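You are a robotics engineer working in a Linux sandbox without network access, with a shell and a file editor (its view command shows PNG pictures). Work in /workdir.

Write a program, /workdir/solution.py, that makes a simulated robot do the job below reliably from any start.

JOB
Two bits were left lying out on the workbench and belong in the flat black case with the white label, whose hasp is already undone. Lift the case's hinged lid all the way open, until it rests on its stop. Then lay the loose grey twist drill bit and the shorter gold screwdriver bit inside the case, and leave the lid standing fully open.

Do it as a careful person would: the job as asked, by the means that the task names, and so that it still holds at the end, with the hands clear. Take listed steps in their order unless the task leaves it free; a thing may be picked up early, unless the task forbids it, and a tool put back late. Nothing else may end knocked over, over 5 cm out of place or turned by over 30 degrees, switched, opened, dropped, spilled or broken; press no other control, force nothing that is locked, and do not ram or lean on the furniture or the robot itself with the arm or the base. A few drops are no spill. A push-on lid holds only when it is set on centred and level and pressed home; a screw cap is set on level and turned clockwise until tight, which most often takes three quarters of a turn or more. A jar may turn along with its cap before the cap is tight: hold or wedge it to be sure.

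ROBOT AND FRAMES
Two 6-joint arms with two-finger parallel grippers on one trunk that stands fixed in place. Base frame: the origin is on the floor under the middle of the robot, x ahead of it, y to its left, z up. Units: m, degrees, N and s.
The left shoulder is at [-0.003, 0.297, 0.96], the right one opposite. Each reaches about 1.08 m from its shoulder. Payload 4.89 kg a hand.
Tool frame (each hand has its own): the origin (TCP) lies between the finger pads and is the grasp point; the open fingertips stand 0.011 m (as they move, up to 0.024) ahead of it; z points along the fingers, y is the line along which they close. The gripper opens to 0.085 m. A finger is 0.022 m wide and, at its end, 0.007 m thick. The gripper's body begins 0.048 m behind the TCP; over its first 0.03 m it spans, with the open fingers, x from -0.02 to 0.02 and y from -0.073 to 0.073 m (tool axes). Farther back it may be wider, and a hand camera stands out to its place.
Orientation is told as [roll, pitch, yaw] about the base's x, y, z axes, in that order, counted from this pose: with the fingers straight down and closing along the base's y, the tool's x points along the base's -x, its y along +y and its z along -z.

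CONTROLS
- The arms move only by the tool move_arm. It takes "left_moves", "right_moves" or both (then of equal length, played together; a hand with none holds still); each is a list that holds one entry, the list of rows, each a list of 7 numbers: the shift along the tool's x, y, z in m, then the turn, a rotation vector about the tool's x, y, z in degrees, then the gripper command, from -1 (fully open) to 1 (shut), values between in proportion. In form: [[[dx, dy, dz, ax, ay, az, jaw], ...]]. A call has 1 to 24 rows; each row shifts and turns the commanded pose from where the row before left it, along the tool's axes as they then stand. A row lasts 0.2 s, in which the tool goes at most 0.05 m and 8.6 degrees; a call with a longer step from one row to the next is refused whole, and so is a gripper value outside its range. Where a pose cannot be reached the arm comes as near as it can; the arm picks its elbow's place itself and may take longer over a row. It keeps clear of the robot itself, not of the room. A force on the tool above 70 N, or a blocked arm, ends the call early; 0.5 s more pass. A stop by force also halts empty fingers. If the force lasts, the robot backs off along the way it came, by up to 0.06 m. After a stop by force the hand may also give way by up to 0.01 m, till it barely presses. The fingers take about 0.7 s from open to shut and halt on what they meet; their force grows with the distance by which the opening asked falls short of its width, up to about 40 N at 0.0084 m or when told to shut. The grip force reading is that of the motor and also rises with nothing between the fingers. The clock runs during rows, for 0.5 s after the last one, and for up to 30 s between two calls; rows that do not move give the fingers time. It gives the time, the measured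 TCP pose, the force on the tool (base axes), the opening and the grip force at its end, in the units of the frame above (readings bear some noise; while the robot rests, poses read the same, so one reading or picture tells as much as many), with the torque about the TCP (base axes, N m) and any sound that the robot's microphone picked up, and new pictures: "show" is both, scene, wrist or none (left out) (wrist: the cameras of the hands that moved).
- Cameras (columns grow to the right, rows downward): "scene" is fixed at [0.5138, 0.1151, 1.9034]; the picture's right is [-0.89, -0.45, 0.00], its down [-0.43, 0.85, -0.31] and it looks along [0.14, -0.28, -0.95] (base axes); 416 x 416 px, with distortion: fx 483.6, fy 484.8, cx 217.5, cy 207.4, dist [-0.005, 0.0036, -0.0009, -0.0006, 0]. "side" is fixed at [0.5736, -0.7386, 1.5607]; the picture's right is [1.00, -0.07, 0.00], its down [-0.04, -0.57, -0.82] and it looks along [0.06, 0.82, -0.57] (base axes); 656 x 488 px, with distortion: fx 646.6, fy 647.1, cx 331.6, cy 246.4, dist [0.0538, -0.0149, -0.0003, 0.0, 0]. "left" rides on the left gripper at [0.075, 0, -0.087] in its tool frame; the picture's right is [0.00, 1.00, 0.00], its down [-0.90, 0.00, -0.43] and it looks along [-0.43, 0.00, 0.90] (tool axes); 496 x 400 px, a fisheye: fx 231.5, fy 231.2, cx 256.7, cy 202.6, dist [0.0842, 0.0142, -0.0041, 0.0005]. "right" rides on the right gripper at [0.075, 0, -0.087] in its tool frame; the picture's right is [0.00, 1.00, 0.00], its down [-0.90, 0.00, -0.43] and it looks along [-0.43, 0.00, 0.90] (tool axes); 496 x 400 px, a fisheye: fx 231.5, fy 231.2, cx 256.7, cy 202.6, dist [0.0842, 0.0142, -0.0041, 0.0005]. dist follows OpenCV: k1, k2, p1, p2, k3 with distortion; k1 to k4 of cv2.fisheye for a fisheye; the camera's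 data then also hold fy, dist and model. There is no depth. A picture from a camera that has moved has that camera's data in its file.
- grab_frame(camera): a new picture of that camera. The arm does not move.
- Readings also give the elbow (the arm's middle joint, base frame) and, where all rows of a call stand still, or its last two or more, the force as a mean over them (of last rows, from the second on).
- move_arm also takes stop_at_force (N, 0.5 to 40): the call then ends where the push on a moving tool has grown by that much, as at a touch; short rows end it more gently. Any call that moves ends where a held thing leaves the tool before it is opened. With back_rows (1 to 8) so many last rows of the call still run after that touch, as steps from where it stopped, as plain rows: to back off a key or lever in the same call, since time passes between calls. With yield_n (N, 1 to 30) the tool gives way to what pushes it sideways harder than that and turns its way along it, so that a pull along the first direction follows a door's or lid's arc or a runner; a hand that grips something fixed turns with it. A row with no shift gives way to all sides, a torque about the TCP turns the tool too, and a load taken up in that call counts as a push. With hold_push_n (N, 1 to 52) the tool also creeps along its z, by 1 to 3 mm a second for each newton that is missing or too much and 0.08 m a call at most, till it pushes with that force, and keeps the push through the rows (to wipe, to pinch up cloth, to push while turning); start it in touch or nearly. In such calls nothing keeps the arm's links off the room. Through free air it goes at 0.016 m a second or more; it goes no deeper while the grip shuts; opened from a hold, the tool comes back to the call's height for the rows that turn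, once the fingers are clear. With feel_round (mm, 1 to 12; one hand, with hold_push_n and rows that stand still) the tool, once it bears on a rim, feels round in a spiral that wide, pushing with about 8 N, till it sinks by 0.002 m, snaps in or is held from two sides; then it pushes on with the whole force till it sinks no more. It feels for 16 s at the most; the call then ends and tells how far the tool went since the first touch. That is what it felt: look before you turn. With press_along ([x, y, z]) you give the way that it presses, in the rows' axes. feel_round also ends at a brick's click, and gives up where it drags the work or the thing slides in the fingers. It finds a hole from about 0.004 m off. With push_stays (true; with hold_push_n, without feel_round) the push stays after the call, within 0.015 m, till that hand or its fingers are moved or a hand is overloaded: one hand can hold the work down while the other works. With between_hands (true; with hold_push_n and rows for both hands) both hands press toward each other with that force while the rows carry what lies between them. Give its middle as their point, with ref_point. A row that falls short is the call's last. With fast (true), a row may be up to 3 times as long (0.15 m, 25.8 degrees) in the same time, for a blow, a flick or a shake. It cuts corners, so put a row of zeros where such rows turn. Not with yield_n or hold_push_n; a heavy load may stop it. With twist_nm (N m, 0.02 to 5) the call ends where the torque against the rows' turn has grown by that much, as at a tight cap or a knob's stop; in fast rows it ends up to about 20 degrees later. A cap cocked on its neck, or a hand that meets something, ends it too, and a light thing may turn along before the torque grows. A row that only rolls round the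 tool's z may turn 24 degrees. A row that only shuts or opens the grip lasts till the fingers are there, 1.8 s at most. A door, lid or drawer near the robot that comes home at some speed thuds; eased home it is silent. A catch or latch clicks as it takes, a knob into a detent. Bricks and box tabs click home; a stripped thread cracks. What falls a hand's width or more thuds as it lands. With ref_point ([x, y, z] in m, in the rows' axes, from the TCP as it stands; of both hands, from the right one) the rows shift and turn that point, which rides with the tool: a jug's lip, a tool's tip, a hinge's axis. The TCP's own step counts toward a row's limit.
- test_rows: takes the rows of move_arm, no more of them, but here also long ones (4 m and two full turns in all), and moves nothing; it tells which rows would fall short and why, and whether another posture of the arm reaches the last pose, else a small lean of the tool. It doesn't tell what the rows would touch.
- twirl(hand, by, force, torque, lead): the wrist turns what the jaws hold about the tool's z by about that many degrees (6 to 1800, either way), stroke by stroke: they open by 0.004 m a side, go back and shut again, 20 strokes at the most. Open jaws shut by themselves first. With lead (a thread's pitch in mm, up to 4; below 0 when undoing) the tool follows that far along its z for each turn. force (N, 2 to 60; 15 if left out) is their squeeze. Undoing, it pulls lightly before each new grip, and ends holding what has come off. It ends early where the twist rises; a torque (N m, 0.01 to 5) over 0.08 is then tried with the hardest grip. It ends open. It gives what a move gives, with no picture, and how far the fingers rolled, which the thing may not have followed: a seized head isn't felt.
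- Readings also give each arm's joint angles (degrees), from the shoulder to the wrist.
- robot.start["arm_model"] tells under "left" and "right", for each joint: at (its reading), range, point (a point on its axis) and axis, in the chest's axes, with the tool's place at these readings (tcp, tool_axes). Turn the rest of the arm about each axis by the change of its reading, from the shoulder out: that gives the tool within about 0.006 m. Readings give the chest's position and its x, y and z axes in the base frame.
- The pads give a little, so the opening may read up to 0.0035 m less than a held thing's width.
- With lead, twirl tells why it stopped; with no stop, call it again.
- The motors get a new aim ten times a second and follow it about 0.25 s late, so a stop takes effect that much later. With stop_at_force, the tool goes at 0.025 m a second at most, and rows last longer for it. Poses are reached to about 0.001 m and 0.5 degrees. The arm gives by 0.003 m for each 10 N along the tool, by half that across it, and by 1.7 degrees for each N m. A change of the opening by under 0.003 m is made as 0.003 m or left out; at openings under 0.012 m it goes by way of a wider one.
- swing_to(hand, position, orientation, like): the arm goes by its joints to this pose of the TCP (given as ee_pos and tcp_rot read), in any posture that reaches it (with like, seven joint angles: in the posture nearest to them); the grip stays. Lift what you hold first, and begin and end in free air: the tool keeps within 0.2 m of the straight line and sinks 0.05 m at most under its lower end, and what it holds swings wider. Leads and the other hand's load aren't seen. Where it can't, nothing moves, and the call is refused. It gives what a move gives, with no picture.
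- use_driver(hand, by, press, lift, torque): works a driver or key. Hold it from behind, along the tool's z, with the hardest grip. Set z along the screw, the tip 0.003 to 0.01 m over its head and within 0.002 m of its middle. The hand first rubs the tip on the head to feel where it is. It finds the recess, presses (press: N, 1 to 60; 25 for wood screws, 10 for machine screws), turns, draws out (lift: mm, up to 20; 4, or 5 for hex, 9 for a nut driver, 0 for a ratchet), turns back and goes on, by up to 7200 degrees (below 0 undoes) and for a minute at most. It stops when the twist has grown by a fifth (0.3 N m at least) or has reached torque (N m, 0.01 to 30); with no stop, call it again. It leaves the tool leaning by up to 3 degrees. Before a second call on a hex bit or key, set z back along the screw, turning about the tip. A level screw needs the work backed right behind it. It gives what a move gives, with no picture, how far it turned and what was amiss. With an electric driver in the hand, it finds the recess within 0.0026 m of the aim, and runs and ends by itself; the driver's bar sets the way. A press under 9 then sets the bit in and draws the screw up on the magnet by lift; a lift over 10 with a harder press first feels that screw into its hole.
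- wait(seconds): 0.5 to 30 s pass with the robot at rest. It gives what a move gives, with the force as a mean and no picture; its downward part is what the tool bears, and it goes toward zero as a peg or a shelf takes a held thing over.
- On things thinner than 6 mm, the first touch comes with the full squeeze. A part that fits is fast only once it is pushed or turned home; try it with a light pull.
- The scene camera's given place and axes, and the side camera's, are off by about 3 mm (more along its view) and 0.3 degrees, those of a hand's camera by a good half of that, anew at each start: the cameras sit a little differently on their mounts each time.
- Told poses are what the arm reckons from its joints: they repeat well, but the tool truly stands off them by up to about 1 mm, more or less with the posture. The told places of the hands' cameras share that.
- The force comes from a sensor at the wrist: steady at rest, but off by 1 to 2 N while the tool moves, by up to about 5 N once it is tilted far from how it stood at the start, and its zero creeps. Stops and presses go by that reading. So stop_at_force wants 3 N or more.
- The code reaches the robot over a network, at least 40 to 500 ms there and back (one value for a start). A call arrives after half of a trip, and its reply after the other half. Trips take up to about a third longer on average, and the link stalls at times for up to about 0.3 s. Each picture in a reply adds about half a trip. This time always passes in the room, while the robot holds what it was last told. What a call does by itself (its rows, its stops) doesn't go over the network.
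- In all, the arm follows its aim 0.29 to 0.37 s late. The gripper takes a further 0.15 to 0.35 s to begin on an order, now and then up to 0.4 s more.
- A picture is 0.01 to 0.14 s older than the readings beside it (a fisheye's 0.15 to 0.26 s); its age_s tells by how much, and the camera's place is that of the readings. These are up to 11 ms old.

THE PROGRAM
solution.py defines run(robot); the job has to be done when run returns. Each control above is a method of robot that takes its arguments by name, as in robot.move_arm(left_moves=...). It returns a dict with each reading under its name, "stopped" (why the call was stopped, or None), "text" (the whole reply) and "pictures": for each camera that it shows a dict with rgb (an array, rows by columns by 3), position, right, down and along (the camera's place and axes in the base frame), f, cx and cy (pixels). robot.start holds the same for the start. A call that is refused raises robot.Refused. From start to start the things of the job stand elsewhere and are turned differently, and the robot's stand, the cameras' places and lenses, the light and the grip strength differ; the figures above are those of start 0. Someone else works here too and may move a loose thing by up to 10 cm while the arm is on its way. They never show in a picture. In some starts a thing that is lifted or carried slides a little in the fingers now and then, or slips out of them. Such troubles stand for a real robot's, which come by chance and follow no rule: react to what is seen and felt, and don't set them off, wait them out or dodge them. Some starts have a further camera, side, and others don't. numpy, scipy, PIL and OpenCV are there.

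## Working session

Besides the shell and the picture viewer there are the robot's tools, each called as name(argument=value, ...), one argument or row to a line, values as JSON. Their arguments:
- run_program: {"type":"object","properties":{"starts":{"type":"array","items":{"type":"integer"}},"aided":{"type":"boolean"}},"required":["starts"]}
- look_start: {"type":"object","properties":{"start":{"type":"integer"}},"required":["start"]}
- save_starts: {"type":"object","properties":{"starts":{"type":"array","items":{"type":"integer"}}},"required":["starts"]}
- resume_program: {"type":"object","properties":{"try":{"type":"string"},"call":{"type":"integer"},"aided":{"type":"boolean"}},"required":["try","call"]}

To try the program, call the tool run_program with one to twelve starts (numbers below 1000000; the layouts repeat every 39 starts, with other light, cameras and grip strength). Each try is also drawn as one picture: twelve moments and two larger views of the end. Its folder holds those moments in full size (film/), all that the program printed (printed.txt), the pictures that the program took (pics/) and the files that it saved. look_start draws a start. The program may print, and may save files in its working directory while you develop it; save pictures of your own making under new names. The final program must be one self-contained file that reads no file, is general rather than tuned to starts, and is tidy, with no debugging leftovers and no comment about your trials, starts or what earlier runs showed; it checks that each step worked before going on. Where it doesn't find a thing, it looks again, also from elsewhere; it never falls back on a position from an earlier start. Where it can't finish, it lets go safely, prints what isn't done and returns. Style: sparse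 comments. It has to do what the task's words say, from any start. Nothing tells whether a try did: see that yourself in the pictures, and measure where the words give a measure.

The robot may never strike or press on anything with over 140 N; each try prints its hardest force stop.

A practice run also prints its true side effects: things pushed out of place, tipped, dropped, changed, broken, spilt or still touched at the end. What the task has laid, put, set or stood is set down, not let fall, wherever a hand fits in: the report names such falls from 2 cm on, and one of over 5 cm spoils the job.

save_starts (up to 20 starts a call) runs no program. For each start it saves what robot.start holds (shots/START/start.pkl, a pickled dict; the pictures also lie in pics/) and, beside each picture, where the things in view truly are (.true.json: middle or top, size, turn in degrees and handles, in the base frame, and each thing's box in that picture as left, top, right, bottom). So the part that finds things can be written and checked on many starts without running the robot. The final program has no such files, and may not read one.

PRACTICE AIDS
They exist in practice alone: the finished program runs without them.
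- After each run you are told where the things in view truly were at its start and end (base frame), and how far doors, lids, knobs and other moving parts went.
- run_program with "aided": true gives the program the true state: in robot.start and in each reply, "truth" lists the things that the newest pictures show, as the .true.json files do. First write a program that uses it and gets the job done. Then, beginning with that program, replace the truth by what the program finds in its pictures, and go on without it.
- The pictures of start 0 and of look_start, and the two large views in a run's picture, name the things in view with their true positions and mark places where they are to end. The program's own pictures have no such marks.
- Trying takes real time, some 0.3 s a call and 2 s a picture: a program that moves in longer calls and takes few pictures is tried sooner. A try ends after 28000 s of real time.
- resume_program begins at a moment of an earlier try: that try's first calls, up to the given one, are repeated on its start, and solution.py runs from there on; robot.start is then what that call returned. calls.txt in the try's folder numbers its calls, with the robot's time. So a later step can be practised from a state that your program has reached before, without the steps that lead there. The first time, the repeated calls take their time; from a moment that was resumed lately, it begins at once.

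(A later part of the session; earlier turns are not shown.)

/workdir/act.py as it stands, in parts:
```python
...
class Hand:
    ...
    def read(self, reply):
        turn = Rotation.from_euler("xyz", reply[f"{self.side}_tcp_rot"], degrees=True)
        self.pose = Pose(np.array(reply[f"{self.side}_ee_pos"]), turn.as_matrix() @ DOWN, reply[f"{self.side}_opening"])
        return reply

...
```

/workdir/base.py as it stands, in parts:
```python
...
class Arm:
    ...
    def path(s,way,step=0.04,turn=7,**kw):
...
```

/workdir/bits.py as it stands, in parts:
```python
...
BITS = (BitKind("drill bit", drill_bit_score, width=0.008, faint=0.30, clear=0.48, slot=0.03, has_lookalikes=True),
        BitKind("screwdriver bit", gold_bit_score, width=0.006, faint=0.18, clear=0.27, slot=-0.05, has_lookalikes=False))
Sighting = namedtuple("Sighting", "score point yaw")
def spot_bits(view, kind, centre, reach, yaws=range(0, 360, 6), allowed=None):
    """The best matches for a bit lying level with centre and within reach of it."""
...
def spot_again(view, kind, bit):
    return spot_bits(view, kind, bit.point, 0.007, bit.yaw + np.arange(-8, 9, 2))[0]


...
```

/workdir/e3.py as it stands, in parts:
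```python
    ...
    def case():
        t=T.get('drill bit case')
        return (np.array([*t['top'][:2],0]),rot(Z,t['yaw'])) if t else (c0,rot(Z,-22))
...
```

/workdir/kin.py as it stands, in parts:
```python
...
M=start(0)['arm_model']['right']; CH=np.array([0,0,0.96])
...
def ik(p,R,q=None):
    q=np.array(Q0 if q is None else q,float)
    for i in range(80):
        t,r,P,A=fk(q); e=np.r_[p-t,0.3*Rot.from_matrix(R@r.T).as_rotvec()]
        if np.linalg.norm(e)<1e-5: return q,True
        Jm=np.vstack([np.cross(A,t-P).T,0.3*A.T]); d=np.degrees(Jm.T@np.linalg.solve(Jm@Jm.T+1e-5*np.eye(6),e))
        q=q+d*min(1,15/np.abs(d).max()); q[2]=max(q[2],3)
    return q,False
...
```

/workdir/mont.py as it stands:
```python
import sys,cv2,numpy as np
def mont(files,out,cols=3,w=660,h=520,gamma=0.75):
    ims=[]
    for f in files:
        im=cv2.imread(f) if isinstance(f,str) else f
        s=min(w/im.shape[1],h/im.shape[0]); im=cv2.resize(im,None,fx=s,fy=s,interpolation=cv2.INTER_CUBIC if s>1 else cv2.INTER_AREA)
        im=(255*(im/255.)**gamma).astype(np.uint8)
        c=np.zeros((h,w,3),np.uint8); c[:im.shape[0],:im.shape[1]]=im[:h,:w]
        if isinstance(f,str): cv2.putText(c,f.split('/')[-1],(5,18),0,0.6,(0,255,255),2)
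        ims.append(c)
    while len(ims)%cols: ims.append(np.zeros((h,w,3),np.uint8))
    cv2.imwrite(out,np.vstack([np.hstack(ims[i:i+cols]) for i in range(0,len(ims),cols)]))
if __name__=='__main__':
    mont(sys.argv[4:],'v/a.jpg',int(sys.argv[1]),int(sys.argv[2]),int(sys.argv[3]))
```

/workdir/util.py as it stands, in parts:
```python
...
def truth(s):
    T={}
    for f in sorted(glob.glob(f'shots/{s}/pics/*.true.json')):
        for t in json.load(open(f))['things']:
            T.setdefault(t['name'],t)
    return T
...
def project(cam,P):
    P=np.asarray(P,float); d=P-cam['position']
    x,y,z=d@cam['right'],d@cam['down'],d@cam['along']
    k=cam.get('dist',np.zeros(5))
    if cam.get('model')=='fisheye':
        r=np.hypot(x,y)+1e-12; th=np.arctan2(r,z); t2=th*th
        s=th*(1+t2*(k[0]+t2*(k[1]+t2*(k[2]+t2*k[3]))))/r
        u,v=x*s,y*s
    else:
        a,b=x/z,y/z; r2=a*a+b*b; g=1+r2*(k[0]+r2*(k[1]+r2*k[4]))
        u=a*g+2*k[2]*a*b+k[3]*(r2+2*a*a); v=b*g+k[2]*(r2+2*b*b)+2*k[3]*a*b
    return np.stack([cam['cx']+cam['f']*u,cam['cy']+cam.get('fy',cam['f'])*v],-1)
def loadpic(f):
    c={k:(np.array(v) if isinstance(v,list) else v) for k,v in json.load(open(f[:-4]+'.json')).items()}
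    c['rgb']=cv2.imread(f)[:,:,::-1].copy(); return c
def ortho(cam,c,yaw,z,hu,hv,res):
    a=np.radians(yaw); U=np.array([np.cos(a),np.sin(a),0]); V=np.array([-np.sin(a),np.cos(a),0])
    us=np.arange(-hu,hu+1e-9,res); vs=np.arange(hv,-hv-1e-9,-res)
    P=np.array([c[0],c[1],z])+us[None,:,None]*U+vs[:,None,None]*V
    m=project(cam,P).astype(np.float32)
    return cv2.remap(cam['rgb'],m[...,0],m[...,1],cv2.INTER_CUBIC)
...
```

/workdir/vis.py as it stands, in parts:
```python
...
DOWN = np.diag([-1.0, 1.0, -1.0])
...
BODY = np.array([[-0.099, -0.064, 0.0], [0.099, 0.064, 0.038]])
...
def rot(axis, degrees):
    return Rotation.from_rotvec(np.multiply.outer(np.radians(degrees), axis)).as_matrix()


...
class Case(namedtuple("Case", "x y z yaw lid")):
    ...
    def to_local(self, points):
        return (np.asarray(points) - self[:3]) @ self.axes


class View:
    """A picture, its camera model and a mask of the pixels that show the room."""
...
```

run_program(
  starts=[4,5,6,8,9,10,11,12,13,20,23,25],
)

```text
start 4: the program ran to its end; ended at 156 s after 80 calls; force stops 0; side effects: none; picture: runs/011_start4/film.png
truly, at the start (base frame, m): drill bit case lid middle [0.805, -0.046, 0.945], turned to 0.2 degrees (shut 0.0, open 110.0); drill bit middle [0.609, -0.131, 0.904], turned 98.0 degrees; drill bit case top [0.805, -0.045, 0.905], turned -22.0 degrees; driver bit middle [0.657, 0.066, 0.902], turned -127.0 degrees; long treated stud middle [0.654, 0.275, 1.101], turned -1.0 degrees; insulating tape roll middle [0.675, -0.205, 0.909], turned 0.0 degrees
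truly, at the end (base frame, m): drill bit case lid middle [0.841, 0.041, 0.999], turned to 110.0 degrees (shut 0.0, open 110.0); drill bit middle [0.832, -0.058, 0.909], turned -22.0 degrees; drill bit case top [0.805, -0.045, 0.905], turned -22.0 degrees; driver bit middle [0.753, -0.026, 0.908], turned 158.0 degrees; long treated stud middle [0.654, 0.275, 1.101], turned -1.0 degrees; insulating tape roll middle [0.675, -0.205, 0.909], turned 0.0 degrees
truly, parts that move: drill bit case lid turns from 0 (shut) to 110 (open) degrees: 0.2 at the start, 0.2 to 110 on the way, 110 at the end; drill bit case hasp turns from 0 (shut) to 80 (open) degrees: 80 at the start, 80 to 80 on the way, 80 at the end; steel hinge leaf turns from 0 (shut) to 175 (open) degrees: 0 at the start, 0 to 0 on the way, 0 at the end
case(0.802,-0.046,0.902,-21,0) lid63 lid110 (0.72,0.609,-0.137,100) h0.63 gap-2 pick=True/0.0079 gap-0 in=True (0.62,0.657,0.067,54) h0.69 gap-2 pick=False/0.0281 lid110 (0.49,0.651,-0.006,8) h0.96 gap-1 pick=True/0.0065 gap-1 in=True lid109 Done: the lid stands open and both bits lie in the case.

start 5: the program ran to its end; ended at 158 s after 84 calls; force stops 0; side effects: none; picture: runs/011_start5/film.png
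truly, at the start (base frame, m): drill bit case lid middle [0.755, 0.004, 0.945], turned to 0.2 degrees (shut 0.0, open 110.0); drill bit middle [0.545, -0.106, 0.904], turned -59.0 degrees; drill bit case top [0.755, 0.005, 0.905], turned -22.0 degrees; driver bit middle [0.57, 0.118, 0.902], turned -45.0 degrees; long treated stud middle [0.604, 0.325, 1.101], turned -1.0 degrees; insulating tape roll middle [0.625, -0.155, 0.909], turned 0.0 degrees; exterior wood glue bottle middle [0.722, -0.305, 1.01], turned -50.0 degrees; drill bit case hasp middle [0.723, -0.074, 0.946], turned to 80.0 degrees (shut 0.0, open 80.0); maple offcut middle [0.705, -0.21, 0.906], turned -30.0 degrees; spray gun cup middle [0.723, 0.252, 0.952], turned -30.0 degrees; pine offcut middle [0.71, 0.155, 0.916], turned -20.0 degrees
truly, at the end (base frame, m): drill bit case lid middle [0.791, 0.091, 0.999], turned to 110.0 degrees (shut 0.0, open 110.0); drill bit middle [0.783, -0.01, 0.909], turned 157.0 degrees; drill bit case top [0.755, 0.005, 0.905], turned -22.0 degrees; driver bit middle [0.704, 0.023, 0.908], turned -22.0 degrees; insulating tape roll middle [0.625, -0.155, 0.909], turned 0.0 degrees; long treated stud middle [0.604, 0.325, 1.101], turned -1.0 degrees; exterior wood glue bottle middle [0.722, -0.305, 1.01], turned -50.0 degrees; maple offcut middle [0.705, -0.21, 0.906], turned -30.0 degrees; drill bit middle [0.701, -0.008, 0.909], turned -21.0 degrees
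truly, parts that move: drill bit case lid turns from 0 (shut) to 110 (open) degrees: 0.2 at the start, 0.2 to 110 on the way, 110 at the end; drill bit case hasp turns from 0 (shut) to 80 (open) degrees: 80 at the start, 80 to 80 on the way, 80 at the end; steel hinge leaf turns from 0 (shut) to 175 (open) degrees: 0 at the start, 0 to 0 on the way, 0 at the end
case(0.752,0.002,0.901,-22,0) lid61 lid111 (0.73,0.547,-0.111,299) h0.58 gap-1 pick=True/0.0079 gap1 in=True None (0.45,0.566,0.118,315) h0.59 gap-1 pick=False/0.0281 lid108 None (0.34,0.645,0.156,147) h0.64 gap-1 pick=True/0.0065 gap1 in=True lid109 Done: the lid stands open and both bits lie in the case.

start 6: the program ran to its end; ended at 137 s after 65 calls; force stops 0; side effects: none; picture: runs/011_start6/film.png
truly, at the start (base frame, m): drill bit case lid middle [0.755, 0.054, 0.945], turned to 0.2 degrees (shut 0.0, open 110.0); drill bit middle [0.61, -0.03, 0.904], turned 90.0 degrees; drill bit case top [0.755, 0.055, 0.905], turned -22.0 degrees; driver bit middle [0.569, 0.184, 0.902], turned 30.0 degrees; long treated stud middle [0.604, 0.375, 1.101], turned -1.0 degrees; insulating tape roll middle [0.625, -0.105, 0.909], turned 0.0 degrees; exterior wood glue bottle middle [0.722, -0.255, 1.01], turned -50.0 degrees; drill bit case hasp middle [0.723, -0.024, 0.946], turned to 80.0 degrees (shut 0.0, open 80.0); maple offcut middle [0.705, -0.16, 0.906], turned -30.0 degrees; spray gun cup middle [0.723, 0.302, 0.952], turned -30.0 degrees; pine offcut middle [0.71, 0.205, 0.916], turned -20.0 degrees; drill bit case middle [0.755, 0.055, 0.919], turned -22.0 degrees
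truly, at the end (base frame, m): drill bit case lid middle [0.791, 0.141, 0.999], turned to 110.0 degrees (shut 0.0, open 110.0); drill bit middle [0.783, 0.041, 0.909], turned -22.0 degrees; drill bit case top [0.755, 0.055, 0.905], turned -22.0 degrees; driver bit middle [0.709, 0.071, 0.908], turned -22.0 degrees; insulating tape roll middle [0.625, -0.105, 0.909], turned 0.0 degrees; exterior wood glue bottle middle [0.722, -0.255, 1.01], turned -50.0 degrees; long treated stud middle [0.604, 0.375, 1.101], turned -1.0 degrees; maple offcut middle [0.705, -0.16, 0.906], turned -30.0 degrees; drill bit middle [0.702, 0.044, 0.909], turned -22.0 degrees; drill bit case middle [0.755, 0.055, 0.919], turned -22.0 degrees; drill bit middle [0.725, 0.1, 0.909], turned -22.0 degrees; drill bit middle [0.785, 0.009, 0.909], turned -21.0 degrees
truly, parts that move: drill bit case lid turns from 0 (shut) to 110 (open) degrees: 0.2 at the start, 0.2 to 110 on the way, 110 at the end; drill bit case hasp turns from 0 (shut) to 80 (open) degrees: 80 at the start, 80 to 80 on the way, 80 at the end; steel hinge leaf turns from 0 (shut) to 175 (open) degrees: 0 at the start, 0 to 0 on the way, 0 at the end
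case(0.753,0.054,0.901,-22,0) lid62 lid108 (0.76,0.609,-0.033,90) h0.52 gap-2 pick=True/0.0081 gap-1 in=True (0.58,0.566,0.181,29) h0.63 gap-3 pick=True/0.0065 gap-1 in=True lid108 Done: the lid stands open and both bits lie in the case.

start 8: the program ran to its end; ended at 126 s after 67 calls; force stops 0; side effects: none; picture: runs/011_start8/film.png
truly, at the start (base frame, m): drill bit case lid middle [0.855, -0.046, 0.945], turned to 0.2 degrees (shut 0.0, open 110.0); drill bit middle [0.652, -0.139, 0.904], turned -28.0 degrees; drill bit case top [0.855, -0.045, 0.905], turned -22.0 degrees; driver bit middle [0.674, 0.108, 0.902], turned -11.0 degrees; long treated stud middle [0.704, 0.275, 1.101], turned -1.0 degrees
truly, at the end (base frame, m): drill bit case lid middle [0.892, 0.042, 0.999], turned to 110.0 degrees (shut 0.0, open 110.0); drill bit middle [0.879, -0.057, 0.909], turned -23.0 degrees; drill bit case top [0.855, -0.044, 0.905], turned -23.0 degrees; driver bit middle [0.809, -0.027, 0.908], turned -23.0 degrees; long treated stud middle [0.704, 0.275, 1.101], turned -1.0 degrees
truly, parts that move: drill bit case lid turns from 0 (shut) to 110 (open) degrees: 0.2 at the start, 0.2 to 110 on the way, 110 at the end; drill bit case hasp turns from 0 (shut) to 80 (open) degrees: 80 at the start, 80 to 80 on the way, 80 at the end; steel hinge leaf turns from 0 (shut) to 175 (open) degrees: 0 at the start, 0 to 0 on the way, 0 at the end
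case(0.858,-0.044,0.899,-21,0) lid63 lid109 (0.69,0.655,-0.139,330) h0.63 gap1 pick=True/0.008 gap2 in=True None (0.44,0.671,0.110,171) h0.34 gap1 pick=True/0.0064 gap2 in=True lid109 Done: the lid stands open and both bits lie in the case.

start 9: the program ran to its end; ended at 161 s after 80 calls; force stops 0; side effects: none; picture: runs/011_start9/film.png
truly, at the start (base frame, m): drill bit case lid middle [0.755, 0.004, 0.945], turned to 0.2 degrees (shut 0.0, open 110.0); drill bit middle [0.61, -0.08, 0.904], turned 90.0 degrees; drill bit case top [0.755, 0.005, 0.905], turned -22.0 degrees; driver bit middle [0.598, 0.064, 0.903], turned 120.0 degrees; long treated stud middle [0.604, 0.325, 1.101], turned -1.0 degrees; spray gun cup middle [0.723, 0.252, 0.952], turned -30.0 degrees; pine offcut middle [0.71, 0.155, 0.916], turned -20.0 degrees; insulating tape roll middle [0.625, -0.155, 0.909], turned 0.0 degrees; exterior wood glue bottle middle [0.722, -0.305, 1.01], turned -50.0 degrees; drill bit case hasp middle [0.723, -0.074, 0.946], turned to 80.0 degrees (shut 0.0, open 80.0); maple offcut middle [0.705, -0.21, 0.906], turned -30.0 degrees
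truly, at the end (base frame, m): drill bit case lid middle [0.791, 0.091, 0.999], turned to 110.0 degrees (shut 0.0, open 110.0); drill bit middle [0.782, -0.004, 0.909], turned -23.0 degrees; drill bit case top [0.755, 0.006, 0.905], turned -22.0 degrees; driver bit middle [0.709, 0.027, 0.908], turned -22.0 degrees; long treated stud middle [0.604, 0.325, 1.101], turned -1.0 degrees; insulating tape roll middle [0.625, -0.155, 0.909], turned 0.0 degrees; exterior wood glue bottle middle [0.722, -0.305, 1.01], turned -50.0 degrees
truly, parts that move: drill bit case lid turns from 0 (shut) to 110 (open) degrees: 0.2 at the start, 0.2 to 110 on the way, 110 at the end; drill bit case hasp turns from 0 (shut) to 80 (open) degrees: 80 at the start, 80 to 80 on the way, 80 at the end; steel hinge leaf turns from 0 (shut) to 175 (open) degrees: 0 at the start, 0 to 0 on the way, 0 at the end
case(0.755,0.007,0.900,-22,0) lid63 lid111 (0.68,0.608,-0.083,90) h0.33 gap-1 pick=False/0.0279 lid111 (0.59,0.558,-0.023,94) h0.32 gap-1 pick=True/0.0081 gap0 in=True (0.30,0.598,0.059,120) h0.55 gap-1 pick=True/0.0065 gap1 in=True lid111 Done: the lid stands open and both bits lie in the case.

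start 10: the program ran to its end; ended at 126 s after 65 calls; force stops 0; side effects: none; picture: runs/011_start10/film.png
truly, at the start (base frame, m): drill bit case lid middle [0.855, -0.046, 0.945], turned to 0.2 degrees (shut 0.0, open 110.0); drill bit middle [0.71, -0.13, 0.904], turned 90.0 degrees; drill bit case top [0.855, -0.045, 0.905], turned -22.0 degrees; driver bit middle [0.665, 0.111, 0.902], turned 118.0 degrees; long treated stud middle [0.704, 0.275, 1.101], turned -1.0 degrees; insulating tape roll middle [0.725, -0.205, 0.909], turned 0.0 degrees; exterior wood glue bottle middle [0.822, -0.355, 1.01], turned -50.0 degrees; maple offcut middle [0.805, -0.26, 0.906], turned -30.0 degrees
truly, at the end (base frame, m): drill bit case lid middle [0.891, 0.042, 0.999], turned to 110.0 degrees (shut 0.0, open 110.0); drill bit middle [0.884, -0.058, 0.909], turned -22.0 degrees; drill bit case top [0.855, -0.044, 0.905], turned -22.0 degrees; driver bit middle [0.811, -0.027, 0.908], turned -22.0 degrees; insulating tape roll middle [0.725, -0.205, 0.909], turned 0.0 degrees; exterior wood glue bottle middle [0.822, -0.355, 1.01], turned -50.0 degrees; long treated stud middle [0.704, 0.275, 1.101], turned -1.0 degrees; maple offcut middle [0.805, -0.26, 0.906], turned -30.0 degrees
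truly, parts that move: drill bit case lid turns from 0 (shut) to 110 (open) degrees: 0.2 at the start, 0.2 to 110 on the way, 110 at the end; drill bit case hasp turns from 0 (shut) to 80 (open) degrees: 80 at the start, 80 to 80 on the way, 80 at the end; steel hinge leaf turns from 0 (shut) to 175 (open) degrees: 0 at the start, 0 to 0 on the way, 0 at the end
case(0.857,-0.043,0.899,-21,0) lid64 lid109 (0.82,0.710,-0.134,90) h0.56 gap1 pick=True/0.0081 gap2 in=True (0.43,0.666,0.106,117) h0.32 gap0 pick=True/0.0065 gap2 in=True lid109 Done: the lid stands open and both bits lie in the case.

start 11: the program ran to its end; ended at 142 s after 65 calls; force stops 0; side effects: none; picture: runs/011_start11/film.png
truly, at the start (base frame, m): drill bit case lid middle [0.805, 0.004, 0.945], turned to 0.2 degrees (shut 0.0, open 110.0); drill bit middle [0.613, -0.068, 0.904], turned -28.0 degrees; drill bit case top [0.805, 0.005, 0.905], turned -22.0 degrees; driver bit middle [0.645, 0.131, 0.902], turned -77.0 degrees; long treated stud middle [0.654, 0.325, 1.101], turned -1.0 degrees; insulating tape roll middle [0.675, -0.155, 0.909], turned 0.0 degrees; exterior wood glue bottle middle [0.772, -0.305, 1.01], turned -50.0 degrees
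truly, at the end (base frame, m): drill bit case lid middle [0.841, 0.091, 0.999], turned to 110.0 degrees (shut 0.0, open 110.0); drill bit middle [0.83, -0.006, 0.909], turned -23.0 degrees; drill bit case top [0.805, 0.005, 0.905], turned -22.0 degrees; driver bit middle [0.756, 0.024, 0.908], turned 157.0 degrees; long treated stud middle [0.654, 0.325, 1.101], turned -1.0 degrees; insulating tape roll middle [0.675, -0.155, 0.909], turned 0.0 degrees; exterior wood glue bottle middle [0.772, -0.305, 1.01], turned -50.0 degrees
truly, parts that move: drill bit case lid turns from 0 (shut) to 110 (open) degrees: 0.2 at the start, 0.2 to 110 on the way, 110 at the end; drill bit case hasp turns from 0 (shut) to 80 (open) degrees: 80 at the start, 80 to 80 on the way, 80 at the end; steel hinge leaf turns from 0 (shut) to 175 (open) degrees: 0 at the start, 0 to 0 on the way, 0 at the end
case(0.804,0.004,0.903,-22,0) lid62 lid110 (0.72,0.614,-0.068,330) h0.64 gap-2 pick=True/0.008 gap-1 in=True (0.47,0.644,0.132,103) h0.49 gap-3 pick=True/0.0063 gap-2 in=True lid110 Done: the lid stands open and both bits lie in the case.

start 12: the program ran to its end; ended at 129 s after 65 calls; force stops 0; side effects: none; picture: runs/011_start12/film.png
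truly, at the start (base frame, m): drill bit case lid middle [0.805, 0.004, 0.945], turned to 0.2 degrees (shut 0.0, open 110.0); drill bit middle [0.625, -0.084, 0.904], turned 178.0 degrees; drill bit case top [0.805, 0.005, 0.905], turned -22.0 degrees; driver bit middle [0.614, 0.154, 0.902], turned 54.0 degrees; long treated stud middle [0.654, 0.325, 1.101], turned -1.0 degrees; insulating tape roll middle [0.675, -0.155, 0.909], turned 0.0 degrees; exterior wood glue bottle middle [0.772, -0.305, 1.01], turned -50.0 degrees; drill bit case hasp middle [0.773, -0.074, 0.946], turned to 80.0 degrees (shut 0.0, open 80.0)
truly, at the end (base frame, m): drill bit case lid middle [0.842, 0.093, 0.999], turned to 110.0 degrees (shut 0.0, open 110.0); drill bit middle [0.834, -0.003, 0.909], turned 157.0 degrees; drill bit case top [0.805, 0.007, 0.905], turned -22.0 degrees; driver bit middle [0.763, 0.028, 0.908], turned -22.0 degrees; long treated stud middle [0.654, 0.325, 1.101], turned -1.0 degrees; insulating tape roll middle [0.675, -0.155, 0.909], turned 0.0 degrees; exterior wood glue bottle middle [0.772, -0.305, 1.01], turned -50.0 degrees
truly, parts that move: drill bit case lid turns from 0 (shut) to 110 (open) degrees: 0.2 at the start, 0.2 to 110 on the way, 110 at the end; drill bit case hasp turns from 0 (shut) to 80 (open) degrees: 80 at the start, 80 to 80 on the way, 80 at the end
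case(0.809,0.006,0.897,-21,0) lid63 lid109 (0.64,0.628,-0.082,180) h0.57 gap2 pick=True/0.008 gap3 in=True (0.59,0.613,0.152,233) h0.63 gap2 pick=True/0.0064 gap4 in=True lid109 Done: the lid stands open and both bits lie in the case.

start 13: the program ran to its end; ended at 154 s after 65 calls; force stops 0; side effects: none; picture: runs/011_start13/film.png
truly, at the start (base frame, m): drill bit case lid middle [0.755, 0.004, 0.945], turned to 0.2 degrees (shut 0.0, open 110.0); drill bit middle [0.61, -0.08, 0.904], turned 90.0 degrees; drill bit case top [0.755, 0.005, 0.905], turned -22.0 degrees; driver bit middle [0.572, 0.119, 0.902], turned 83.0 degrees; insulating tape roll middle [0.625, -0.155, 0.909], turned 0.0 degrees; long treated stud middle [0.604, 0.325, 1.101], turned -1.0 degrees; exterior wood glue bottle middle [0.722, -0.305, 1.01], turned -50.0 degrees; drill bit case hasp middle [0.723, -0.074, 0.946], turned to 80.0 degrees (shut 0.0, open 80.0); maple offcut middle [0.705, -0.21, 0.906], turned -30.0 degrees
truly, at the end (base frame, m): drill bit case lid middle [0.791, 0.092, 0.999], turned to 110.0 degrees (shut 0.0, open 110.0); drill bit middle [0.784, -0.004, 0.909], turned -23.0 degrees; drill bit case top [0.755, 0.006, 0.905], turned -23.0 degrees; driver bit middle [0.711, 0.027, 0.908], turned -22.0 degrees; long treated stud middle [0.604, 0.325, 1.101], turned -1.0 degrees; insulating tape roll middle [0.625, -0.155, 0.909], turned 0.0 degrees; exterior wood glue bottle middle [0.722, -0.305, 1.01], turned -50.0 degrees; maple offcut middle [0.705, -0.21, 0.906], turned -30.0 degrees; drill bit middle [0.702, -0.005, 0.909], turned -23.0 degrees
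truly, parts that move: drill bit case lid turns from 0 (shut) to 110 (open) degrees: 0.2 at the start, 0.2 to 110 on the way, 110 at the end; drill bit case hasp turns from 0 (shut) to 80 (open) degrees: 80 at the start, 80 to 80 on the way, 80 at the end; steel hinge leaf turns from 0 (shut) to 175 (open) degrees: 0 at the start, 0 to 0 on the way, 0 at the end
case(0.755,0.005,0.900,-22,0) lid62 lid108 (0.81,0.610,-0.082,90) h0.45 gap1 pick=True/0.008 gap1 in=True (0.64,0.573,0.115,264) h0.65 gap-0 pick=True/0.0064 gap1 in=True lid109 Done: the lid stands open and both bits lie in the case.

start 20: the program ran to its end; ended at 146 s after 82 calls; force stops 0; side effects: none; picture: runs/011_start20/film.png
truly, at the start (base frame, m): drill bit case lid middle [0.805, 0.054, 0.945], turned to 0.2 degrees (shut 0.0, open 110.0); drill bit middle [0.631, -0.023, 0.904], turned 134.0 degrees; drill bit case top [0.805, 0.055, 0.905], turned -22.0 degrees; driver bit middle [0.634, 0.182, 0.902], turned -31.0 degrees; insulating tape roll middle [0.675, -0.105, 0.909], turned 0.0 degrees; exterior wood glue bottle middle [0.772, -0.255, 1.01], turned -50.0 degrees; long treated stud middle [0.654, 0.375, 1.101], turned -1.0 degrees; maple offcut middle [0.755, -0.16, 0.906], turned -30.0 degrees; drill bit case hasp middle [0.773, -0.024, 0.946], turned to 80.0 degrees (shut 0.0, open 80.0)
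truly, at the end (base frame, m): drill bit case lid middle [0.841, 0.141, 0.999], turned to 110.0 degrees (shut 0.0, open 110.0); drill bit middle [0.829, 0.047, 0.909], turned 158.0 degrees; drill bit case top [0.805, 0.055, 0.905], turned -22.0 degrees; driver bit middle [0.76, 0.076, 0.908], turned -22.0 degrees; insulating tape roll middle [0.675, -0.105, 0.909], turned 0.0 degrees; long treated stud middle [0.654, 0.375, 1.101], turned -1.0 degrees; exterior wood glue bottle middle [0.772, -0.255, 1.01], turned -50.0 degrees; maple offcut middle [0.755, -0.16, 0.906], turned -30.0 degrees
truly, parts that move: drill bit case lid turns from 0 (shut) to 110 (open) degrees: 0.2 at the start, 0.2 to 110 on the way, 110 at the end; drill bit case hasp turns from 0 (shut) to 80 (open) degrees: 80 at the start, 80 to 80 on the way, 80 at the end; steel hinge leaf turns from 0 (shut) to 175 (open) degrees: 0 at the start, 0 to 0 on the way, 0 at the end
case(0.805,0.058,0.902,-22,0) lid64 lid110 (0.77,0.632,-0.024,134) h0.89 gap-1 pick=False/0.0281 lid108 (0.69,0.622,0.034,134) h0.85 gap-2 pick=True/0.0081 gap-0 in=True None STOP[None [-0. -9. -1.] op0.0848] (0.44,0.629,0.183,150) h0.49 gap-2 pick=True/0.0065 gap-1 in=True lid111 Done: the lid stands open and both bits lie in the case.

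start 23: the program ran to its end; ended at 152 s after 80 calls; force stops 0; side effects: none; picture: runs/011_start23/film.png
truly, at the start (base frame, m): drill bit case lid middle [0.805, 0.054, 0.945], turned to 0.2 degrees (shut 0.0, open 110.0); drill bit middle [0.6, -0.031, 0.904], turned 55.0 degrees; drill bit case top [0.805, 0.055, 0.905], turned -22.0 degrees; driver bit middle [0.655, 0.174, 0.902], turned -102.0 degrees; long treated stud middle [0.654, 0.375, 1.101], turned -1.0 degrees; insulating tape roll middle [0.675, -0.105, 0.909], turned 0.0 degrees; spray gun cup middle [0.773, 0.302, 0.952], turned -30.0 degrees; exterior wood glue bottle middle [0.772, -0.255, 1.01], turned -50.0 degrees; pine offcut middle [0.76, 0.205, 0.916], turned -20.0 degrees; maple offcut middle [0.755, -0.16, 0.906], turned -30.0 degrees; drill bit case hasp middle [0.773, -0.024, 0.946], turned to 80.0 degrees (shut 0.0, open 80.0)
truly, at the end (base frame, m): drill bit case lid middle [0.841, 0.141, 0.999], turned to 110.0 degrees (shut 0.0, open 110.0); drill bit middle [0.834, 0.043, 0.909], turned -23.0 degrees; drill bit case top [0.805, 0.055, 0.905], turned -22.0 degrees; driver bit middle [0.761, 0.074, 0.908], turned 158.0 degrees; insulating tape roll middle [0.675, -0.105, 0.909], turned 0.0 degrees; long treated stud middle [0.654, 0.375, 1.101], turned -1.0 degrees; exterior wood glue bottle middle [0.772, -0.255, 1.01], turned -50.0 degrees; maple offcut middle [0.755, -0.16, 0.906], turned -30.0 degrees
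truly, parts that move: drill bit case lid turns from 0 (shut) to 110 (open) degrees: 0.2 at the start, 0.2 to 110 on the way, 110 at the end; drill bit case hasp turns from 0 (shut) to 80 (open) degrees: 80 at the start, 80 to 80 on the way, 80 at the end; steel hinge leaf turns from 0 (shut) to 175 (open) degrees: 0 at the start, 0 to 0 on the way, 0 at the end
case(0.804,0.055,0.903,-22,0) lid62 lid110 (0.74,0.599,-0.034,56) h0.35 gap-3 pick=True/0.0079 gap-2 in=True (0.56,0.657,0.177,78) STOP[None [ 0. -8. -0.] op0.0277] pick=False/0.0277 lid109 (0.56,0.657,0.176,78) STOP[None [ 0. -8. -1.] op0.0281] pick=False/0.0281 lid109 (0.56,0.656,0.177,78) gap-4 pick=True/0.0065 gap-2 in=True lid111 Done: the lid stands open and both bits lie in the case.

start 25: the program ran to its end; ended at 122 s after 66 calls; force stops 0; side effects: none; picture: runs/011_start25/film.png
truly, at the start (base frame, m): drill bit case lid middle [0.805, 0.054, 0.945], turned to 0.2 degrees (shut 0.0, open 110.0); drill bit middle [0.604, -0.034, 0.904], turned 144.0 degrees; drill bit case top [0.805, 0.055, 0.905], turned -22.0 degrees; driver bit middle [0.647, 0.148, 0.902], turned 27.0 degrees; long treated stud middle [0.654, 0.375, 1.101], turned -1.0 degrees; insulating tape roll middle [0.675, -0.105, 0.909], turned 0.0 degrees; exterior wood glue bottle middle [0.772, -0.255, 1.01], turned -50.0 degrees; pine offcut middle [0.76, 0.205, 0.916], turned -20.0 degrees; spray gun cup middle [0.773, 0.302, 0.952], turned -30.0 degrees
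truly, at the end (base frame, m): drill bit case lid middle [0.842, 0.142, 0.999], turned to 110.0 degrees (shut 0.0, open 110.0); drill bit middle [0.828, 0.046, 0.909], turned 156.0 degrees; drill bit case top [0.805, 0.056, 0.905], turned -23.0 degrees; driver bit middle [0.761, 0.075, 0.908], turned -23.0 degrees; long treated stud middle [0.654, 0.375, 1.101], turned -1.0 degrees; insulating tape roll middle [0.675, -0.105, 0.909], turned 0.0 degrees; exterior wood glue bottle middle [0.772, -0.255, 1.01], turned -50.0 degrees
truly, parts that move: drill bit case lid turns from 0 (shut) to 110 (open) degrees: 0.2 at the start, 0.2 to 110 on the way, 110 at the end; drill bit case hasp turns from 0 (shut) to 80 (open) degrees: 80 at the start, 80 to 80 on the way, 80 at the end
case(0.807,0.055,0.900,-22,0) lid63 lid110 (0.59,0.610,-0.037,142) h0.69 gap-0 pick=True/0.008 gap5 in=True (0.65,0.647,0.145,27) h0.68 gap-1 pick=True/0.0065 gap0 in=True lid111 Done: the lid stands open and both bits lie in the case.
```

```bash
cd /workdir
cat kin.py; python3 - <<'E'
import sys; sys.path.insert(0,'/workdir')
from util import *
R=[]
for s in range(39):
    T=truth(s); b=T.get('driver bit'); c=np.array(T['drill bit case lid']['centre'])
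    if b: R.append((round(np.hypot(b['centre'][0]-.06,b['centre'][1]+.42),3),s,b['centre'][:2],b['yaw']))
print(sorted(R)[::-1][:8])
d=loadpic('runs/011_start23/pics/'+sorted(f for f in __import__('os').listdir('runs/011_start23/pics') if f.endswith('right.png'))[5]); print(d['position'])
im=ortho(d,[.70,.15],-90,.9,.25,.2,.0005)[...,::-1].copy()
for y in np.arange(-.05,.4,.05): x=int((.25-(y-.15))/.0005); cv2.line(im,(x,0),(x,800),(0,0,255),1); cv2.putText(im,f'{y:.2f}',(x,15),0,.5,(0,255,255))
for xx in np.arange(.55,.9,.05): y=int((.2-(xx-.70))/.0005); cv2.line(im,(0,y),(1000,y),(0,0,255),1); cv2.putText(im,f'{xx:.2f}',(0,y),0,.5,(0,255,255))
cv2.imwrite('v/a.jpg',im)
E
```

```text
from base import *
from util import start
M=start(0)['arm_model']['right']; CH=np.array([0,0,0.96])
J=[0,1,3,4,5,6]
AX=np.array(M['axis'])[J]; AX/=np.linalg.norm(AX,axis=1)[:,None]; PT=np.array(M['point'])[J]+CH; Q0=np.array(M['at'])[J]
T0=np.array(M['tcp'])+CH; R0=np.array(M['tool_axes']).T
def fk(q):
    R=np.eye(3); t=np.zeros(3); P=[];A=[]
    for a,p,d in zip(AX,PT,q-Q0):
        P.append(R@p+t); A.append(R@a); r=rot(a,d); t=t+R@(p-r@p); R=R@r
    return R@T0+t,R@R0,np.array(P),np.array(A)
def ik(p,R,q=None):
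    q=np.array(Q0 if q is None else q,float)
    for i in range(80):
        t,r,P,A=fk(q); e=np.r_[p-t,0.3*Rot.from_matrix(R@r.T).as_rotvec()]
        if np.linalg.norm(e)<1e-5: return q,True
        Jm=np.vstack([np.cross(A,t-P).T,0.3*A.T]); d=np.degrees(Jm.T@np.linalg.solve(Jm@Jm.T+1e-5*np.eye(6),e))
        q=q+d*min(1,15/np.abs(d).max()); q[2]=max(q[2],3)
    return q,False
def spheres(q,w=0.085):
    t,R,P,A=fk(q); S=[]
    def cap(a,b,r,n):
        for s in np.linspace(0,1,max(2,int(np.linalg.norm(b-a)/0.015))): S.append((a+(b-a)*s,r,n))
    un=lambda v:v/np.linalg.norm(v)
    cap(P[2],P[3],0.045,'fore'); d=un(P[4]-P[3]); cap(P[3]-0.03*d,P[4],0.055,'w1')
    d=un(P[5]-P[4]); cap(P[4]-0.03*d,P[5],0.055,'w2'); cap(P[5]-0.03*R[:,2],t-0.11*R[:,2],0.048,'w3')
    h=0.03+w/2
    cap(t+R@[0,-h+0.015,-0.065],t+R@[0,h-0.015,-0.065],0.022,'knuckle')
    cap(t+R@[0.075,-0.008,-0.097],t+R@[0.075,0.008,-0.097],0.026,'cam')
    return S
def clear(q,off,w=0.085):
    S=spheres(q,w); P=np.array([s[0] for s in S])-np.r_[off,0]; r=np.array([s[1] for s in S]); out={}
    def cyl(c,rad,top):
        a=np.maximum(np.linalg.norm(P[:,:2]-c,axis=1)-rad,0); b=np.maximum(P[:,2]-top,0); return np.hypot(a,b)-r
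    D={'bottle':np.minimum(cyl([0.772,-0.355],0.032,1.07),cyl([0.772,-0.355],0.012,1.12)),'thinner':cyl([1.1,-0.205],0.06,1.11),'cup':cyl([0.773,0.202],0.055,1.005)}
    Rs=rot(Z,-1)@rot([0,1,0],-64); L=np.abs((P-[0.654,0.275,1.101])@Rs)-[1.214,0.045,0.045]
    D['stud']=np.linalg.norm(np.maximum(L,0),axis=1)-r
    return {k:(round(float(v.min()),3),S[v.argmin()][2]) for k,v in D.items()}
OFFS=[(0,0),(0,.05),(.05,0),(-.05,.05),(-.05,.1),(0,.1)]
[(np.float64(0.841), 23, [0.655, 0.174], -102.0), (np.float64(0.832), 20, [0.634, 0.182], -31.0), (np.float64(0.82), 34, [0.649, 0.15], -144.0), (np.float64(0.817), 25, [0.647, 0.148], 27.0), (np.float64(0.812), 38, [0.655, 0.132], -54.0), (np.float64(0.81), 8, [0.674, 0.108], -11.0), (np.float64(0.806), 30, [0.656, 0.123], 87.0), (np.float64(0.805), 10, [0.665, 0.111], 118.0)]
[0.6033 0.1166 1.1801]
```

View /workdir/v/a.jpg

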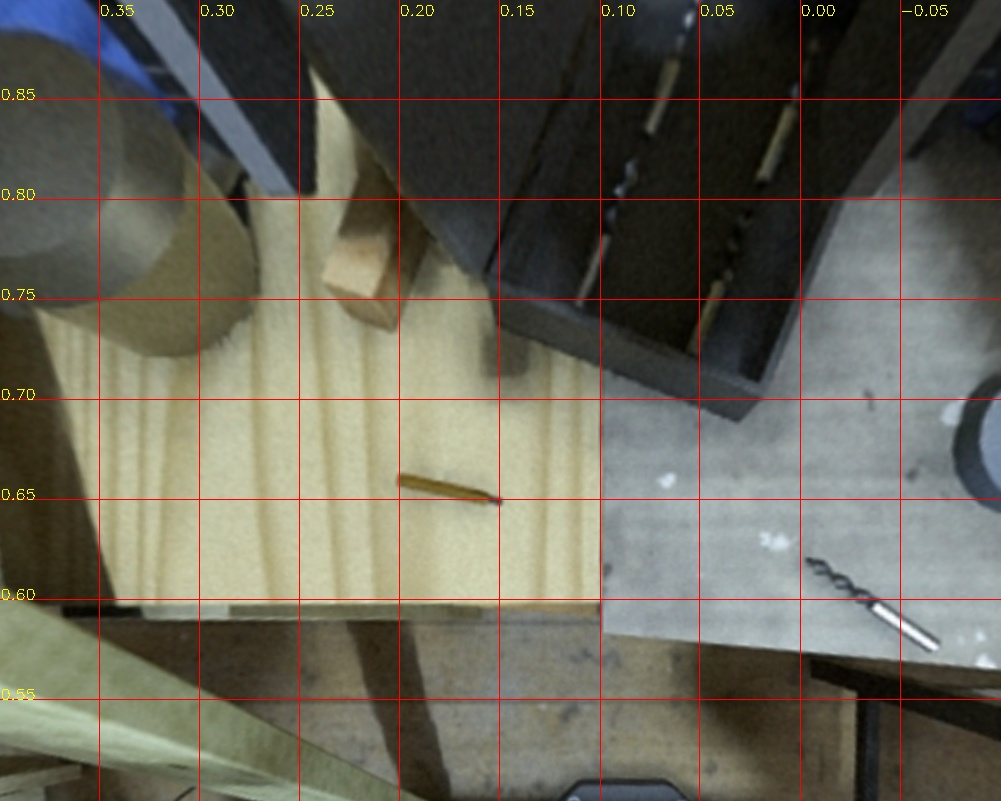

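```bash
cd /workdir && python3 - <<'E'
from kin import *
print(M['range'])
X=np.array([1.,0,0]);Y=np.array([0,1.,0])
def ymax(x,z,R):
    q=ik(np.array([.55,-.1,z]),R)[0]; last=None
    for y in np.arange(-.1,.5,.005):
        q2,ok=ik(np.array([x,y,z]),R,q)
        if not ok: break
        q=q2; last=y
    return (None if last is None else round(float(last),3))
for z in (.925,.977,1.03,1.09):
    print(z,[[ymax(x,z,rot(Z,0)@DOWN) for x in (.62,.66,.72)]], 'tilt', {t:ymax(.66,z,rot([1,-1,0],t)@DOWN) for t in (8,15,25)})
E
```

```text
[[-170.0, 170.0], [-95.0, 112.0], [0.0, 0.0], [2.0, 164.0], [-66.0, 273.0], [-170.0, 170.0], [-175.0, 175.0]]
0.925 [[0.28, 0.25, 0.19]] tilt {8: 0.295, 15: 0.335, 25: 0.385}
0.977 [[0.26, 0.23, 0.165]] tilt {8: 0.28, 15: 0.32, 25: 0.37}
1.03 [[0.235, 0.2, 0.135]] tilt {8: 0.255, 15: 0.3, 25: 0.355}
1.09 [[0.2, 0.16, 0.095]] tilt {8: 0.22, 15: 0.265, 25: 0.325}
```

```bash
cd /workdir && cat runs/011_start4/pics/027_right.json | tr -d ' \n' | cut -c1-600; echo; head -c 600 runs/011_start4/calls.txt; ls runs/011_start4
cat > tpair.py <<'E'
from util import loadpic,truth
import glob,sys,json
exec(open('vis.py').read()+open('bits.py').read())
from multiprocessing import Pool
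cv2.setNumThreads(1)
def hand(p,w):
    C=np.array([p['right'],p['down'],p['along']]).T; T=np.array([[0,1,0],[-.9,0,-.43],[-.43,0,.9]],float); T/=np.linalg.norm(T,axis=1)[:,None]
    R=C@T; return p['position']-R@[.075,0,-.087],R,w
def job(run):
    s=int(run.split('start')[1])%39; T=truth(s); c=np.array(T['drill bit case lid']['centre']); case=Case(c[0],c[1]+.001,.9,-22,110)
    groups=[[]]
    for f in sorted(glob.glob(run+'/pics/*_right.png'))[1:]:
        p=loadpic(f); h=hand(p,.085)
        if h[1][2,2]<-.999 and h[0][2]>1.07: groups[-1].append((View(p,h),h))
        elif groups[-1]: groups.append([])
    out=[]
    def outside(P): return (np.abs(case.to_local(P)[...,:2])>BODY[1,:2]).any(-1)
    for g in [g for g in groups if len(g)>1]:
        for kind in BITS:
            views=[v for v,h in g[:2]]; centre=np.r_[g[1][1][0][:2],.9+kind.width/2]; L=[]
            for bit in spot_bits(views[-1],kind,centre,.3,allowed=outside):
                L.append((spot_again(views[1],kind,bit).score,spot_again(views[0],kind,bit).score,*(bit.point-case[:3])[:2]))
            out.append((run[5:],kind.name,sorted(L,key=lambda l:-l[0]-l[1])))
    return out
R=sum(Pool(2).map(job,sorted(glob.glob(sys.argv[1]))),[])
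for kind in BITS:
    tr,fa=[],[]
    for run,n,L in R:
        if n!=kind.name: continue
        for l in L:
            near=-.225<l[2]<-.1 and ((-.125<l[3]<-.015) if kind is BITS[0] else (-.02<l[3]<.18)) and l[0]+l[1]>(.9 if kind is BITS[0] else .45) 
            (tr if near else fa).append((round((l[0]+l[1])/2,2),round(min(l[:2]),2),run[4:],round(float(l[2]),2),round(float(l[3]),2)))
    print(kind.name,len(tr),'true',sorted(tr)[:7],'\n false',sorted(fa)[::-1][:7])
E
time python3 tpair.py 'runs/01[01]_*'
```

```text
{"position":[0.5975,-0.1029,1.1792],"right":[0.0031,1.0,0.0046],"down":[0.9023,-0.0048,0.4312],"along":[0.4312,0.0029,-0.9023],"f":231.5,"cx":256.7,"cy":202.6,"fy":231.2,"dist":[0.0842,0.0142,-0.0041,0.0005],"model":"fisheye","age_s":0.236}

1 1.7 s move_arm
2 5.4 s move_arm
3 5.5 s grab_frame
4 8.2 s move_arm
5 8.4 s grab_frame
6 10.9 s move_arm
7 15.5 s move_arm
8 16.6 s move_arm
9 18.4 s move_arm
10 18.5 s grab_frame
11 22.1 s move_arm
12 26.6 s move_arm
13 28.4 s move_arm
14 29.5 s move_arm
15 31.3 s move_arm
16 31.4 s grab_frame
17 33.3 s move_arm
18 35.1 s move_arm
19 35.2 s grab_frame
20 36.6 s move_arm
21 36.8 s grab_frame
22 42.0 s move_arm
23 47.3 s move_arm
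24 47.4 s grab_frame
25 51.0 s move_arm
26 55.0 s move_arm
27 56.0 s move_arm
28 57.5 s move_arm
29 59.3 s move_arm
30 63.7 s move_arm
31 63.8 s grab_frame
32 67.2 scalls.txt
film
film.png
pics
printed.txt
solution.py
drill bit 20 true [(0.49, 0.46, 'start9', -0.15, -0.05), (0.52, 0.51, 'start6', -0.15, -0.05), (0.56, 0.54, 'start13', -0.14, -0.04), (0.59, 0.55, 'start9', -0.2, -0.03), (0.59, 0.58, 'start25', -0.19, -0.09), (0.6, 0.56, 'start10', -0.14, -0.05), (0.63, 0.54, 'start12', -0.18, -0.09)] 
 false [(0.5, 0.47, 'start35', -0.19, -0.14), (0.5, 0.46, 'start4', 0.11, -0.01), (0.47, 0.41, 'start5', 0.1, -0.01), (0.47, 0.37, 'start25', 0.11, -0.0), (0.46, 0.45, 'start4', 0.1, -0.01), (0.46, 0.35, 'start12', 0.1, -0.0), (0.45, 0.44, 'start5', -0.19, -0.15)]
screwdriver bit 26 true [(0.29, 0.19, 'start9', -0.16, 0.05), (0.29, 0.19, 'start9', -0.16, 0.05), (0.3, 0.2, 'start9', -0.16, 0.05), (0.43, 0.39, 'start10', -0.19, 0.15), (0.44, 0.4, 'start10', -0.19, 0.15), (0.48, 0.46, 'start11', -0.16, 0.13), (0.49, 0.48, 'start11', -0.16, 0.13)] 
 false [(0.19, 0.16, 'start10', -0.26, -0.26), (0.16, 0.16, 'start9', -0.26, -0.26), (0.16, 0.15, 'start8', -0.26, -0.26), (0.16, 0.15, 'start3', -0.26, -0.26), (0.16, 0.15, 'start12', -0.26, -0.26), (0.16, 0.14, 'start10', -0.26, -0.28), (0.16, 0.13, 'start8', -0.26, -0.26)]
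real	0m50.757s
user	1m25.957s
sys	0m7.387s
```

```bash
cd /workdir && cat > tg.py <<'E'
from util import loadpic,truth,ortho
import glob,sys
s=open('tpair.py').read(); exec(s[:s.index('def job')])
from mont import mont
ims=[]
for run,P,yaw,skip in (('5',(.57,.118),-45,0),('8',(.674,.108),-11,0),('9',(.598,.064),120,0),('20',(.634,.182),-31,0),('10',(.665,.111),118,0)):
    row=[]
    for f in sorted(glob.glob(f'runs/011_start{run}/pics/*_right.png'))[1:]:
        p=loadpic(f); h=hand(p,.085)
        if h[1][2,2]<-.999 and h[0][2]>1.07:
            b=spot_again(View(p,h),BITS[1],Sighting(0,np.r_[P,.903]-.0035*rot(Z,yaw)[:,0],yaw))
            im=ortho(p,P,yaw,.903,.05,.022,.0003)[...,::-1].copy(); cv2.putText(im,f'{run} {b.score:.2f}',(3,16),0,.6,(255,0,0),2); row.append(im)
    ims+=(row+[row[0]*0]*5)[:5]
mont(ims,'v/a.jpg',5,335,148,1)
E
python3 tg.py
```

```text
(no output)
```

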